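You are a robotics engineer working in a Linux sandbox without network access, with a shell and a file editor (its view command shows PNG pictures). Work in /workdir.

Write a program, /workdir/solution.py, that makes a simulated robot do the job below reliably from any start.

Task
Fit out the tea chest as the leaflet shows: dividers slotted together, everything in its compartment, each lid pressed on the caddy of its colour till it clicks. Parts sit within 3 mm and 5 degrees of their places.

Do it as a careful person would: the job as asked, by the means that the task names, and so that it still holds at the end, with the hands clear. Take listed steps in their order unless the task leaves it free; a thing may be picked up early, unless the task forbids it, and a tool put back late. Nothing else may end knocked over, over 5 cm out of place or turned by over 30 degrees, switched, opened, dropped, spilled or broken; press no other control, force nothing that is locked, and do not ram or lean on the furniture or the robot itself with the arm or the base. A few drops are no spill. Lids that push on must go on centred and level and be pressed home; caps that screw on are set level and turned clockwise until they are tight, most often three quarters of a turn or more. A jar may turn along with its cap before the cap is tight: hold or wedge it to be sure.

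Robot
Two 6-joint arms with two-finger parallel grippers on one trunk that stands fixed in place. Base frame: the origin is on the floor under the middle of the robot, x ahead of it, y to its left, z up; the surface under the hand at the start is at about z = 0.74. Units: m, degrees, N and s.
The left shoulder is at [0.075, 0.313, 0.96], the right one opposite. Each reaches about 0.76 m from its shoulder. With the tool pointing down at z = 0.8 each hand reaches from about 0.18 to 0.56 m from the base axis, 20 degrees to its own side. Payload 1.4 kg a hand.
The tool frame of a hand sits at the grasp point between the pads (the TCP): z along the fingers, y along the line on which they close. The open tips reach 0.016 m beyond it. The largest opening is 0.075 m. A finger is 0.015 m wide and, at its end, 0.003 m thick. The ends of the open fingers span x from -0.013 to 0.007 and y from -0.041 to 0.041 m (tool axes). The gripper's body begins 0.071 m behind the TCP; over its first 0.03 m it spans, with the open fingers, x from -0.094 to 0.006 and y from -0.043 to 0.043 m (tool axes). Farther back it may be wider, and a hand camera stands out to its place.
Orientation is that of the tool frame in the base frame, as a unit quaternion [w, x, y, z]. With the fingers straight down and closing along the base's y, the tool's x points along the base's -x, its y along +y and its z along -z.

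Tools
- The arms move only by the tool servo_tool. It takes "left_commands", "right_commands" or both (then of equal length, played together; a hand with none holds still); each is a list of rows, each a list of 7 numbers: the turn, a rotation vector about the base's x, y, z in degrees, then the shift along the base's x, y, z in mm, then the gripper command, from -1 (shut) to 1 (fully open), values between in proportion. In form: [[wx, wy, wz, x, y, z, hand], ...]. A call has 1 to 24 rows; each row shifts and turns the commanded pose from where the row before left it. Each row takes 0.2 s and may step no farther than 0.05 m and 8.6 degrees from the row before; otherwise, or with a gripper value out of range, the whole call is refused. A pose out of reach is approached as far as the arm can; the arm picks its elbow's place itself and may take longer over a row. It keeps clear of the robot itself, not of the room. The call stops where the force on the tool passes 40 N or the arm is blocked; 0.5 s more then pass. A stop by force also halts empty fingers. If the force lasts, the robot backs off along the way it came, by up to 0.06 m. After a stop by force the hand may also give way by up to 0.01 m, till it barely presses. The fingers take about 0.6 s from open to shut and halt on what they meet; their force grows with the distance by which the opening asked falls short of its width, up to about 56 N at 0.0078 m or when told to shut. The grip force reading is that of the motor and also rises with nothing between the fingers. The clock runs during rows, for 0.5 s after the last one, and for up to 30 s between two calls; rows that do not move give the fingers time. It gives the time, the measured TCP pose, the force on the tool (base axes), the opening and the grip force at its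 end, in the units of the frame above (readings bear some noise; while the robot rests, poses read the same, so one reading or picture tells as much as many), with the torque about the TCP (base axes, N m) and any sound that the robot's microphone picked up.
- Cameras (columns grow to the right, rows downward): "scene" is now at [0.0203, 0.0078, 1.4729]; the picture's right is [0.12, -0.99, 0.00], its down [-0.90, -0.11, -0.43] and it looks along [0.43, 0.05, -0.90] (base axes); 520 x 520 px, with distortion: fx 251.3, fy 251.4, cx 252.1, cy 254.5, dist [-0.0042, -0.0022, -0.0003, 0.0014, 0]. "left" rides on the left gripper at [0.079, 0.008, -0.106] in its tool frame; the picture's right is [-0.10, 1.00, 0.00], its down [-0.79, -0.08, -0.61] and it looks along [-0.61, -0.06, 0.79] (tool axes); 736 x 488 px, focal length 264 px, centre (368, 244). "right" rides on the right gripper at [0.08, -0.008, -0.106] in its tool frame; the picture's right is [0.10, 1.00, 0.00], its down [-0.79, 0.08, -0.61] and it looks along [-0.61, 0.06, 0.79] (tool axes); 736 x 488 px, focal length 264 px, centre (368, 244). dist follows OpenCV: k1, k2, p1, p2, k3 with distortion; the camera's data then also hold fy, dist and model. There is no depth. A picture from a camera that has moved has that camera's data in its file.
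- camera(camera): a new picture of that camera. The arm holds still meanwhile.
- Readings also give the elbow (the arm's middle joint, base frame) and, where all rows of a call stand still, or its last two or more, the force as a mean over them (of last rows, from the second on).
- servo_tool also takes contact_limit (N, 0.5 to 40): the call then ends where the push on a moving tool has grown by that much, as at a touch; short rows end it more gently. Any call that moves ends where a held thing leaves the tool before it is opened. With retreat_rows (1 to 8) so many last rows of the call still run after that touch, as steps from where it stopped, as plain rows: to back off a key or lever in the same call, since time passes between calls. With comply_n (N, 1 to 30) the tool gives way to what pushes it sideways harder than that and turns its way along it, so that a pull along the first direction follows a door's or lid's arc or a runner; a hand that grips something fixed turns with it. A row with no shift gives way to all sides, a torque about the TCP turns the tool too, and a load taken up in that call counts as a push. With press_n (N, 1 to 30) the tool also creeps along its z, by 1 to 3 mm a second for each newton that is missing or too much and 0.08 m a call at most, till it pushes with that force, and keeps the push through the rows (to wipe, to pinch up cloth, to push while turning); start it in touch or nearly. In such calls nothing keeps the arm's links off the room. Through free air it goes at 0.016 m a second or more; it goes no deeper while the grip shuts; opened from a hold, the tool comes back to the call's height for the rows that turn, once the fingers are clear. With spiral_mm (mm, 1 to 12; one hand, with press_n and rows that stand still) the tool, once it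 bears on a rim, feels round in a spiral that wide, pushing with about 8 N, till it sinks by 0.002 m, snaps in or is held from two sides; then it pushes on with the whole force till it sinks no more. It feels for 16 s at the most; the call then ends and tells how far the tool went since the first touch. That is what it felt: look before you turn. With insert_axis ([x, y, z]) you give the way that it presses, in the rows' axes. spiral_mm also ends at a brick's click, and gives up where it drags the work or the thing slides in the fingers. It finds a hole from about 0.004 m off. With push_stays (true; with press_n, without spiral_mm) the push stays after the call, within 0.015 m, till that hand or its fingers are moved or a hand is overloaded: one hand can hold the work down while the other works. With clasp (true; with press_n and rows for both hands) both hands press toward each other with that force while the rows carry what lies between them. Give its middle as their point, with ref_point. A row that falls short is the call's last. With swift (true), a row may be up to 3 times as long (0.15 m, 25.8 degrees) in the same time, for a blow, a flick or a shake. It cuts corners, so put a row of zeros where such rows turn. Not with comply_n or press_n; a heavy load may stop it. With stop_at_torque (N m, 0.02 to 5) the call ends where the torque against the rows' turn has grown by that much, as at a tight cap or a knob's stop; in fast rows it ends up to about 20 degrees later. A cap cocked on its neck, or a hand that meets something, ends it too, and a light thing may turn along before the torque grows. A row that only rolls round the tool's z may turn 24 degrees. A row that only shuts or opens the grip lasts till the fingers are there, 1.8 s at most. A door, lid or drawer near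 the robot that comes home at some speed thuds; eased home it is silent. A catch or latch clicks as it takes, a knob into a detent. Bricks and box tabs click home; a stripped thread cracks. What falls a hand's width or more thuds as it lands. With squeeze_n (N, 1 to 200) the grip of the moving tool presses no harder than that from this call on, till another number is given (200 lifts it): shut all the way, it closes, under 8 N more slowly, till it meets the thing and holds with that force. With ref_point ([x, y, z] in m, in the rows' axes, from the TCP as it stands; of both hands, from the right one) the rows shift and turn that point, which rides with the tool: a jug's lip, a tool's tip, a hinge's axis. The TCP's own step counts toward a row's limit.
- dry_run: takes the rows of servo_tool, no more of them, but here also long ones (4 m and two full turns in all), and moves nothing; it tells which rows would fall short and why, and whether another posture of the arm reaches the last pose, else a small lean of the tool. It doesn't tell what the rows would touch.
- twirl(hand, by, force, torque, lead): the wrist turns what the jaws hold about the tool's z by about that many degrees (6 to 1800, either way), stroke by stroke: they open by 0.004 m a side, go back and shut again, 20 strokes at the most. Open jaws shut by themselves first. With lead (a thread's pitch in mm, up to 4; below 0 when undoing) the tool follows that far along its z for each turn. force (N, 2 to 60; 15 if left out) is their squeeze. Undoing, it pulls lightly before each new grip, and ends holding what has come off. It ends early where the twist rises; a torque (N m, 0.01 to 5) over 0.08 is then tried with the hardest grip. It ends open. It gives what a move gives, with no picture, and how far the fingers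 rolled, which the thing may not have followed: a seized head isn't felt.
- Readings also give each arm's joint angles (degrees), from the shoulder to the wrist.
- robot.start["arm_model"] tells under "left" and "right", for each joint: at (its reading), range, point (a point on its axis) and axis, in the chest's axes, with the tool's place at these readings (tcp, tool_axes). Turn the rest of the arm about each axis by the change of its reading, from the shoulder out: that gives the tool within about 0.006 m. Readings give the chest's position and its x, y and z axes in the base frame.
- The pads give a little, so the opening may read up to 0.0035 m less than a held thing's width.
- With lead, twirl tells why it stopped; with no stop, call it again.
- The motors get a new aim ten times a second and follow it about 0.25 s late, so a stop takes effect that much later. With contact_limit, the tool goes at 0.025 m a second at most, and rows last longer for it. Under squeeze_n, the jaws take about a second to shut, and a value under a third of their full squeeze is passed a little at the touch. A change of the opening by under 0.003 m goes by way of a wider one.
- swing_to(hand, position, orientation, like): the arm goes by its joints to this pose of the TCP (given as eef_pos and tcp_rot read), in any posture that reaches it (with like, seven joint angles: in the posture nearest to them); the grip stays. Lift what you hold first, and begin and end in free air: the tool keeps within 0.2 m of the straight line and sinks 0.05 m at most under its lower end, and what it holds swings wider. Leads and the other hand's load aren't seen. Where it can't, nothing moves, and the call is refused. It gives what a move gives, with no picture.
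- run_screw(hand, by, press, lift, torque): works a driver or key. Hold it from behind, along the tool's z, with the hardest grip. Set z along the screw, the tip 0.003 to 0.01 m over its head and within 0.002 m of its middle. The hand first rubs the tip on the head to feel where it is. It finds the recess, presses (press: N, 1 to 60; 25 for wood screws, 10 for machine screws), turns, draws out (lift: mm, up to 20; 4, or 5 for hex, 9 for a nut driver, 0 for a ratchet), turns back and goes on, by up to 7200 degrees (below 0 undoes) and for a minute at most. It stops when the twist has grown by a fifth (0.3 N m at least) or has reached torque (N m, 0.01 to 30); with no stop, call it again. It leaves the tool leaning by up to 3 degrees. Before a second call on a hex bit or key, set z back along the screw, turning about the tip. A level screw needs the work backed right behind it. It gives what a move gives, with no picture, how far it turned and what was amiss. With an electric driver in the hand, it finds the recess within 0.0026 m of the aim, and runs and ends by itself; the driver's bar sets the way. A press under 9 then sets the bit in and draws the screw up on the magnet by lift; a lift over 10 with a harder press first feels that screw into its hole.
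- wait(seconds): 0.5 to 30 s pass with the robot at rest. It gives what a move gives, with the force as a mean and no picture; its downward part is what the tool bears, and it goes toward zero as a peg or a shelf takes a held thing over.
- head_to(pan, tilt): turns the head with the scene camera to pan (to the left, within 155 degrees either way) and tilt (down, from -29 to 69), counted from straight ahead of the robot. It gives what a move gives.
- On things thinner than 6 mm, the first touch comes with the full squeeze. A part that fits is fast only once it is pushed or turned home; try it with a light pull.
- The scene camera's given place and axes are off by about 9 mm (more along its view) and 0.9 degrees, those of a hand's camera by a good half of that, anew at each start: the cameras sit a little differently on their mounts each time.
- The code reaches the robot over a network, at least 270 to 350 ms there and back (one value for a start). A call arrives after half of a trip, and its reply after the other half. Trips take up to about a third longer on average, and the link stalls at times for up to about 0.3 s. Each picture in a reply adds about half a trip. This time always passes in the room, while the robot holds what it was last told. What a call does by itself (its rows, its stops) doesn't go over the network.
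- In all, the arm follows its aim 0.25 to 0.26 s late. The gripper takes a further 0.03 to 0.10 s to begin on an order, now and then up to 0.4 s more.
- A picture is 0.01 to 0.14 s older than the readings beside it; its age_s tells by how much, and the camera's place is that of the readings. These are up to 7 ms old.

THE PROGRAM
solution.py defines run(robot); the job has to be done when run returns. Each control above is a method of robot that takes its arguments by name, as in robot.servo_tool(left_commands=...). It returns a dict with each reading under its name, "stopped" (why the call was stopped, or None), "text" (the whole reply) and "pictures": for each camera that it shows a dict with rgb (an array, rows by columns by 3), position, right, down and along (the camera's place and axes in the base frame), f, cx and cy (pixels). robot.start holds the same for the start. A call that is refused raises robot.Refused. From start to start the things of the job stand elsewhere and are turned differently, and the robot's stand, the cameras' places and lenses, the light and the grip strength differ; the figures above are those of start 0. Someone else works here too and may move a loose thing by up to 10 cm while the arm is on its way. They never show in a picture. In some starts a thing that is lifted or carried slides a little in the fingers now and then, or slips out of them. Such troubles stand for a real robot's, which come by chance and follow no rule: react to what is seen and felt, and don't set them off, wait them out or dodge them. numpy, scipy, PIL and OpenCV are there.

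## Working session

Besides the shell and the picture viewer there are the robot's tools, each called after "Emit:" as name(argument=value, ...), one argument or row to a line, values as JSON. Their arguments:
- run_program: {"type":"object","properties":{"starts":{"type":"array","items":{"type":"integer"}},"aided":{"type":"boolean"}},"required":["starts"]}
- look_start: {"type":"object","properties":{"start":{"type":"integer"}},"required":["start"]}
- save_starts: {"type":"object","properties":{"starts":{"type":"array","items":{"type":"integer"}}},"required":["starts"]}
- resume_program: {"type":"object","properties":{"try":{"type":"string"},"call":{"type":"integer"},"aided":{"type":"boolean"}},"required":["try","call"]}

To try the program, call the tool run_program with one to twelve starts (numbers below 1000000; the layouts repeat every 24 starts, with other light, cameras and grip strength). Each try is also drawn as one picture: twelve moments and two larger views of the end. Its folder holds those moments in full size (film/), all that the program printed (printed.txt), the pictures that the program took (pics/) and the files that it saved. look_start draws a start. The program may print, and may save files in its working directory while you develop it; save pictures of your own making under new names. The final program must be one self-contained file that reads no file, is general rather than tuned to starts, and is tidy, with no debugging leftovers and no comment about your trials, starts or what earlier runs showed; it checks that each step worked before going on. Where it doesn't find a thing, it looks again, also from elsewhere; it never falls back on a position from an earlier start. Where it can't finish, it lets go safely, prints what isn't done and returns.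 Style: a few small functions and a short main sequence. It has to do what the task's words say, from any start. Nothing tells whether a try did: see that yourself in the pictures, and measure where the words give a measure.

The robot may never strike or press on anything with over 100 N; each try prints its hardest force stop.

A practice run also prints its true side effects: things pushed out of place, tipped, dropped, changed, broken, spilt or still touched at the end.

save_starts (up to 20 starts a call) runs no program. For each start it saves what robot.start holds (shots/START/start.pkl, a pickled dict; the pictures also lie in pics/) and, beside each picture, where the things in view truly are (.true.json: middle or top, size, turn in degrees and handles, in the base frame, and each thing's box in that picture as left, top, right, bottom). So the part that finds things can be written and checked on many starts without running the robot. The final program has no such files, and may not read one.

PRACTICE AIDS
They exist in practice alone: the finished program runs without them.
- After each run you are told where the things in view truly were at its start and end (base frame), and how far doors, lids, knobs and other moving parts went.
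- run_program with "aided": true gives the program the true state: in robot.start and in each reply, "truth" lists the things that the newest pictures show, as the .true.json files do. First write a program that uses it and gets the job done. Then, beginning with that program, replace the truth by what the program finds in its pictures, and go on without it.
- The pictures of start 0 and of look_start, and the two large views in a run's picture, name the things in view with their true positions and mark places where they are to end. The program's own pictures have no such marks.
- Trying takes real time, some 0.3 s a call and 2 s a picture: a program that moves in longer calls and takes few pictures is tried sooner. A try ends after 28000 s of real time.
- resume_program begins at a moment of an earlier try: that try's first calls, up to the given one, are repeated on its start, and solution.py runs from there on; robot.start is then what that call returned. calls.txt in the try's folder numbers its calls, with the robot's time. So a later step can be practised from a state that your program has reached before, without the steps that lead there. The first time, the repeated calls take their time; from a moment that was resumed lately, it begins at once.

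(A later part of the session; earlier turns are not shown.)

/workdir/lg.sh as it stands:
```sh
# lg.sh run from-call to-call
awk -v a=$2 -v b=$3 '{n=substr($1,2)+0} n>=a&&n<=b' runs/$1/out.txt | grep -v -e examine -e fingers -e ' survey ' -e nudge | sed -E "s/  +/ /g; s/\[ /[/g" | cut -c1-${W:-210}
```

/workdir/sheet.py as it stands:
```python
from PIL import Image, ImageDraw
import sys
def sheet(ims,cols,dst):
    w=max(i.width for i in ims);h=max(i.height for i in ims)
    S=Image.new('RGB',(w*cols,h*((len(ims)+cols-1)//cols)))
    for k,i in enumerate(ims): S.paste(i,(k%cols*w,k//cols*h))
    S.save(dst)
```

```bash
cd /workdir && W=200 sh lg.sh 019_start35 298 362 | grep -v TRUTH; grep -E "examine white|bounds" runs/019_start35/out.txt | cut -c1-170 | head -40
```

```text
[298 p108 t532] chest left [-0.67 -0.94 0.12 -0.28 0.2 -0.17] q 0.93 shown 0.83 [0.32 0.32 0.32 0.11 0.13 0.1 ]
[298 p108 t532] standing green caddy [28.97 112.17 7.81 -0. 0.02 -34.28] q 0.68 0.48 shown 0.71
[298 p108 t532] DONE green caddy at y = 112 mm 2 1.00
[298 p108 t532] PLAN yellow caddy at y = 56 mm right 9.33
[299 p108 t539] move left 19 miss [-0.6 -0.21 1.54 0.34 -0.03 -0.18] F [1.7, 0.5, 1.1]
[300 p108 t543] move right 13 miss [1.86 -2.39 -0.55 -0.3 -0.07 -0.06] F [5.0, -1.0, -0.7]
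[301 p109 t543] sight yellow caddy [-2.26 -1.24 1.2 -0.53 0.63 -1.33] q 0.93 0.35 shown 1.00 [0.35 0.33 0.46 0.19 0.18 3.41]
[301 p109 t543] take yellow caddy right 9.33 tilt 4.86 5.00 at [472.09 -375.79 748.78 -0.11 0.16 -4.91]
[302 p109 t545] move right 2 miss [-2.17 2.85 -1.49 0.42 0.64 -0. ] F [-0.3, 0.2, 1.4]
[303 p110 t545] sight yellow caddy [0.29 0.25 -0.02 -0.16 -0.01 -0.98] q 0.92 0.40 shown 1.00 [0.35 0.32 0.43 0.18 0.18 3.77]
[306 p110 t550] move right 4 miss [-0.58 -0.77 1.01 -0.1 -0.12 -0.13] F [-0.9, 0.6, 0.9]
[307 p110 t552] gripped yellow caddy 44.30 [-0.76 -0.97 -0.39 -0.08 -0.01 -0.36]
[307 p110 t552] destination False [333.46 31.71 740. -0. 0. 50. ] tilt 5.02 margin 36.36
[308 p110 t558] move right 23 miss [-1.66 0.52 -1.64 0.18 0.08 0.09] F [-0.5, 0.6, 0.1]
[309 p110 t560] lean right miss [1.87 -1.51 2.31 -0.06 0.11 -0.25] F [0.8, 1.2, 1.1] [0.0, -0.05, -0.02]
[311 p110 t564] move right 6 miss [2.62 -0.4 1.31 -0.1 -0.3 -0.09] F [0.2, -0.5, 0.0]
[311 p110 t564] PLAN yellow caddy at y = 56 mm left 5.23
[312 p110 t571] move right 22 miss [-0.96 -1.45 0.75 -0.28 0.19 -0.29] F [1.6, -0.3, 1.0]
[313 p110 t576] move left 17 miss [0.45 -1.73 0.19 -0.01 -0.39 -0.22] F [-0.5, 0.6, 0.3]
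[314 p111 t576] sight yellow caddy [0.14 0.1 -1.87 2.76 -1.09 0.02] q 0.72 0.52 shown 0.73 [0.36 0.36 0.67 0.39 0.36 3.99]
[314 p111 t576] take yellow caddy left 5.18 tilt 17.24 20.00 at [335.37 30.23 738.13 2.11 -2.22 50.01]
[315 p111 t578] move left 2 miss [0.12 2.12 -0.67 0.19 0.22 0.05] F [2.2, -0.5, -0.2]
[316 p112 t578] sight yellow caddy [2.19 0.79 0.63 0.96 -1.71 -0.14] q 0.67 0.48 shown 0.74 [0.34 0.39 0.56 0.55 0.26 3.98]
[317 p112 t581] move left 4 miss [0.04 -0.04 1.01 -0.07 0.09 -0.06] F [1.1, 0.8, 0.4]
[318 p112 t583] gripped yellow caddy 44.40 [0.35 -0.53 0.6 0.07 0.15 0.14]
[318 p112 t583] destination True [536.56 87.15 747.75 -0.37 -0.23 -135.29] tilt 19.72 margin 13.38
[320 p112 t592] move left 36 miss [-1.87 -0.82 -6.31 0.36 0.96 0.12] F [3.3, -2.0, -0.3]
[321 p113 t592] chest left [3.68 -0.12 0.54 0.13 -0.12 0.1 ] q 0.90 shown 0.50 [0.34 0.32 0.34 0.14 0.2 0.11]
[321 p113 t592] load yellow caddy [-2.49 -0.7 1.65 0.12 -3.34 0.05] q 0.65 0.43 shown 0.74 [0.38 0.33 0.47 0.4 0.23 0.58]
[322 p113 t595] move left 3 miss [0.95 0.52 4.07 -0.47 -0.31 -0.11] F [0.6, -0.2, 0.8]
[323 p114 t595] chest left [-0.48 -0.35 0.24 0.16 -0.01 -0.01] q 0.91 shown 0.45 [0.34 0.32 0.33 0.13 0.2 0.11]
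[323 p114 t595] load yellow caddy [0.23 -0.37 -0.58 0.26 -0.06 0.12] q 0.62 0.48 shown 0.74 [0.39 0.33 0.48 0.43 0.24 0.58]
[326 p114 t600] lean left miss [0.23 0.29 6.42 0.23 -0.16 0.17] F [-2.2, 0.7, 6.2] [-0.01, 0.18, -0.03]
[327 p114 t601] move left 3 miss [3.69 0.7 24.61 1.19 -1.93 0.3 ] F [-2.1, 0.7, 7.3]
[328 p115 t601] chest left [4.12 2.39 -1.39 -0.08 0.12 -0.61] q 0.98 shown 0.46 [0.33 0.32 0.33 0.12 0.18 0.11]
[330 p115 t604] release [-10.46 12.16 29.32 3.16 4.65 0.71]
[330 p115 t604] SETBACK the yellow caddy has not come down to its seat
[331 p115 t606] move left 6 miss [-6.38 1.49 -29.37 -0.18 2.65 -0.31] F [-0.2, 0.0, -1.8]
[331 p115 t606] destination True [544.39 88.76 746.47 -0.18 -0.04 -136.15] tilt 23.31 margin 12.37
[332 p115 t610] move left 5 miss [-0.42 -2.16 0.62 -0.85 0.31 -0.05] F [-2.4, 1.2, -1.8]
[333 p116 t610] chest left [7.29 3.08 1.72 0.29 -0.15 -1.72] q 0.37 shown 0.50 [0.47 0.34 0.44 0.19 0.45 0.13]
[333 p116 t610] chest left [12.48 3.5 0.01 -0.19 -0.01 -3.9 ] q 0.90 shown 0.51 [0.34 0.32 0.34 0.14 0.23 0.11]
[333 p116 t610] load yellow caddy [-0.27 -0.58 0.58 0.24 0.06 0.12] q 0.62 0.47 shown 0.74 [0.38 0.33 0.48 0.42 0.24 0.58]
[334 p116 t613] move left 4 miss [-0.27 1.16 -1.08 0.03 0.03 0.06] F [0.9, -0.8, 0.3]
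[335 p117 t613] chest left [0.04 -0.05 0.1 0.12 0.05 0.09] q 0.95 shown 0.44 [0.34 0.32 0.33 0.13 0.19 0.11]
[335 p117 t613] load yellow caddy [0.38 -0.56 -0.78 0.21 -0.02 0.11] q 0.63 0.47 shown 0.74 [0.39 0.33 0.5 0.42 0.24 0.58]
[342 p117 t622] lean left miss [-0.55 0.87 7.41 0.17 -0.11 0.25] F [2.6, -2.6, 3.5] [0.01, 0.23, -0.03]
[343 p117 t624] move left 3 miss [4.99 0.89 25.04 0.84 -2.37 0.55] F [-1.1, 0.0, 6.6]
[344 p118 t624] chest left [5.16 1.87 -1.19 -0.13 0.26 -1.39] q 0.87 shown 0.44 [0.33 0.32 0.33 0.12 0.19 0.11]
[346 p118 t627] release [-10.57 10.45 30.01 2.7 4.42 0.76]
[346 p118 t627] SETBACK the yellow caddy has not come down to its seat
[347 p118 t629] move left 7 miss [-8.16 2.29 -28.14 0.61 3.59 -0.62] F [2.6, -0.6, -0.3]
[347 p118 t629] destination True [567.19 90.7 746.56 0.13 0.3 91.04] tilt 23.52 margin 12.39
[349 p118 t641] move left 43 miss [2.89 -0.98 -1.9 0.6 0.82 0.12] F [14.3, -2.7, 0.1]
[350 p119 t641] chest left [0.61 -1.46 1.02 -0.41 -0.22 -1.28] q 0.89 shown 0.57 [0.33 0.32 0.34 0.14 0.22 0.12]
[350 p119 t641] load yellow caddy [0.87 -0.31 -0.78 -0.17 3.02 -0.06] q 0.54 0.45 shown 0.76 [0.39 0.33 0.5 0.35 0.22 0.57]
[351 p119 t644] move left 4 miss [-2.69 0.64 -0.05 0.09 0.74 0.29] F [4.0, -0.2, -1.4]
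[352 p120 t644] chest left [0.1 0.14 1.22 -0.54 -1.33 -0.03] q 0.91 shown 0.42 [0.34 0.33 0.35 0.16 0.23 0.12]
[352 p120 t644] load yellow caddy [2.45 -0.21 -1.59 0.53 6.86 0.17] q 0.70 0.40 shown 1.00 [0.36 0.32 0.46 0.25 0.18 0.58]
[356 p120 t650] lean left miss [-2.09 1.07 -7.38 0.42 0.54 0.04] F [-0.8, 0.0, -0.6] [0.03, 0.04, -0.04]
[357 p120 t652] move left 3 miss [-1.01 0.97 -1.13 0.34 0.12 -0.08] F [-9.1, 2.6, 0.8]
[358 p121 t652] chest left [-0.75 0.71 -0.05 -0.56 -0.84 0.12] q 0.95 shown 0.39 [0.33 0.32 0.33 0.13 0.17 0.11]
[359 p121 t653] release [-0.05 0.48 2.15 0.09 -0.39 0.05]
[361 p121 t657] move left 5 miss [1.17 0.02 3.94 -0.25 -0.54 0.21] F [-2.3, 1.2, -1.2]
[362 p122 t657] chest left [0.83 0.92 0.76 -0.43 -1.34 0.05] q 0.89 shown 0.47 [0.34 0.33 0.35 0.18 0.21 0.11]
[362 p122 t657] standing yellow caddy [27.77 57.68 7.89 -0.01 0.05 97.78] q 0.53 0.31 shown 0.85
[362 p122 t657] DONE yellow caddy at y = 56 mm 4 1.70
[362 p122 t657] PLAN red caddy at y = 0 mm right 9.55
[57 p26 t130] examine white jar False [699.34 443.29 778.8 ] 0.66 [712.39 447.29 765.65   0.42  -0.04  -0.55]
[57 p26 t130] examine white jar False [ 327.81 -400.16  778.8 ] 0 
[57 p26 t130] examine white jar False [684.28 416.26 778.8 ] 0 
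[57 p26 t130] examine white jar False [ 669.22 -351.5   778.8 ] 0 
[57 p26 t130] examine white jar False [ 629.05 -378.53  778.8 ] 0 
[57 p26 t130] examine white jar False [769.63 167.55 778.8 ] 0.28 [762.13 177.92 766.13  -7.44  -2.45  -1.33]
[57 p26 t130] examine white jar False [669.22 459.51 778.8 ] 0 
[57 p26 t130] examine white jar False [ 689.3  -146.04  778.8 ] 0 
[57 p26 t130] examine white jar True [ 327.81 -400.16  778.8 ] 0.31 [ 302.64 -389.45  769.74   67.88  -62.07  -68.13]
[57 p26 t130] examine white jar True [684.28 416.26 778.8 ] 0 
[57 p26 t130] examine white jar True [ 669.22 -351.5   778.8 ] 0.29 [ 648.16 -338.88  770.42   98.27    4.2     3.2 ]
[57 p26 t130] examine white jar True [ 629.05 -378.53  778.8 ] 0 
[57 p26 t130] examine white jar True [769.63 167.55 778.8 ] 0.36 [736.28 138.08 762.66  16.9  109.56 126.18]
[57 p26 t130] examine white jar True [669.22 459.51 778.8 ] 0.23 [645.75 453.24 764.59  53.98  87.34  88.24]
[57 p26 t130] examine white jar True [ 689.3  -146.04  778.8 ] 0.51 [ 721.56 -114.02  768.29    8.92 -118.29 -129.79]
[57 p26 t130] bounds [[-238. -602.    0.]
[728 p211 t1342] examine white jar False [ 694.32 -146.04  778.8 ] 0.17 [ 720.53 -125.8   783.25    0.2     0.12   -2.21]
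[728 p211 t1342] examine white jar False [704.36 -54.13 778.8 ] 0.34 [731.57 -59.18 773.62  10.32   4.12 -12.17]
[728 p211 t1342] examine white jar False [734.48  75.63 778.8 ] 0.41 [741.35  97.76 773.5   14.42   6.6   -5.29]
[728 p211 t1342] examine white jar False [714.4  48.6 778.8] 0.40 [730.74  87.19 781.15   4.77  10.43  -0.41]
[728 p211 t1342] examine white jar False [769.63  81.04 778.8 ] 0.41 [747.06 103.04 769.02  16.28   3.98   1.18]
[728 p211 t1342] examine white jar False [744.52 -43.31 778.8 ] 0.34 [734.68 -57.45 771.34  10.39   4.45 -15.49]
[728 p211 t1342] examine white jar False [814.81  -5.47 778.8 ] 0.24 [816.22 -31.49 773.58   3.23   9.66  -1.8 ]
[728 p211 t1342] examine white jar True [ 694.32 -146.04  778.8 ] 0.46 [ 720.32 -110.58  769.22    7.89 -113.81 -130.73]
[728 p211 t1342] examine white jar True [704.36 -54.13 778.8 ] 0.43 [721.18 -74.04 772.94 104.87  16.19   9.  ]
[728 p211 t1342] examine white jar True [734.48  75.63 778.8 ] 0.39 [ 726.81   93.97  767.75   24.36  -89.37 -122.28]
[728 p211 t1342] examine white jar True [714.4  48.6 778.8] 0.34 [747.01  41.9  767.63  12.87 108.42 130.8 ]
[728 p211 t1342] examine white jar True [769.63  81.04 778.8 ] 0.45 [732.32 101.1  767.99 108.15  40.49  31.99]
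[728 p211 t1342] examine white jar True [744.52 -43.31 778.8 ] 0.44 [ 780.12  -36.34  779.52   27.04 -103.   -132.51]
[728 p211 t1342] examine white jar True [814.81  -5.47 778.8 ] 0.45 [ 817.08  -20.15  753.44   18.07 -100.33 -127.14]
[740 p216 t1392] examine white jar False [ 689.3  -151.45  778.8 ] 0 
[740 p216 t1392] examine white jar False [739.5   81.04 778.8 ] 0.34 [740.87  95.21 773.95  10.67   4.46   2.53]
[740 p216 t1392] examine white jar False [699.34 -54.13 778.8 ] 0.29 [731.98 -59.77 773.72   7.41   9.77 -13.17]
[740 p216 t1392] examine white jar False [709.38  43.19 778.8 ] 0.34 [729.94  82.69 782.94  10.85  -1.     0.93]
[740 p216 t1392] examine white jar False [774.65  91.85 778.8 ] 0.36 [742.33  96.57 773.03  11.84   3.34   0.24]
[740 p216 t1392] examine white jar False [739.5  -43.31 778.8 ] 0.33 [744.37 -10.4  779.01   2.25  13.77  -2.57]
[740 p216 t1392] examine white jar False [ 739.5  -129.82  778.8 ] 0.29 [ 760.98 -107.53  773.13   -2.19   -0.8     2.32]
[740 p216 t1392] examine white jar True [ 689.3  -151.45  778.8 ] 0.48 [ 720.96 -119.12  769.18    9.37 -115.66 -130.37]
[740 p216 t1392] examine white jar True [739.5   81.04 778.8 ] 0.39 [733.1   97.98 765.81 105.1   34.67  23.71]
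[740 p216 t1392] examine white jar True [699.34 -54.13 778.8 ] 0.40 [726.25 -78.52 766.02  72.66 -13.23 -14.93]
```

```bash
cd /workdir && grep -l "sv_" *.py | head; cat t6.py 2>/dev/null | head -20; cat sh.py | head -20; python3 sh.py 019_start35 3 1 111 112 113 114 119 120
```

```text
t7.py
t8.py
t9.py
import sys; sys.argv=sys.argv[:1]
from mock2 import *
from dev import Fit as RealFit
out={}
for k in range(24):
    P=layout(k); s=pickle.load(open(f'shots/{k}/start.pkl','rb')); p=s['pictures']['scene']
    v=View(p,camera_pose(p),white_of(p['rgb'])).patch(); res=[]; out[k]={}
    ld=[q for q in P if q.kind=='long divider'][0]; c=place_of(ld.pose)+[25.5,-213,0]
    for tea in TEAS:
        known=[q for q in P if q.kind=='lid' and q.colour==tea]
        m=(v.map(tea)>.4).astype('u1'); n,lab,st,cen=cv2.connectedComponentsWithStats(m)
        cad=[q for q in P if q.kind=='caddy' and q.colour==tea][0]; best=None
        for i in range(1,n):
            w=v.cast(cen[i],755)
            if st[i,4]<15 or not(c[0]-250<w[0]<870 and -780<w[1]<c[1]-120) or norm(cen[i]-v.project(place_of(cad.middle())[None])[0])<11 or (w[0]>c[0]+170 and w[1]>c[1]-230): continue
            if best is None or st[i,4]>best[0]: best=(st[i,4],w)
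        w=place_of(known[0].pose) if known else best and best[1]
        if w is None: res.append(tea+' ?'); continue
        out[k][tea]=w[:2]
        res.append('%s%s %d'%(tea,'*' if known else '',norm((w-shoulder(-1))[:2])))
import sys
from sheet import *
# sh.py run cols scale n n n  (f-pictures; n may be n:x0,y0,x1,y1)
run,cols,sc=sys.argv[1],int(sys.argv[2]),float(sys.argv[3]); ims=[]
import glob,os
for a in sys.argv[4:]:
    if '/' in a: run,a=a.split('/')
    n,_,box=a.partition(':'); f=f'runs/{run}/f{int(n):03d}.jpg'
    if not os.path.exists(f): f=[x for x in sorted(glob.glob(f'runs/{run}/pics/*.png'),key=lambda x:int(x.split('/')[-1].split('_')[0])) if '/000_' not in x][int(n)-1]
    im=Image.open(f).convert('RGB')
    if box: im=im.crop(tuple(map(int,box.split(','))))
    ims.append(im.resize((int(im.width*sc),int(im.height*sc)),Image.BICUBIC))
sheet(ims,cols,'v/a.png')
```

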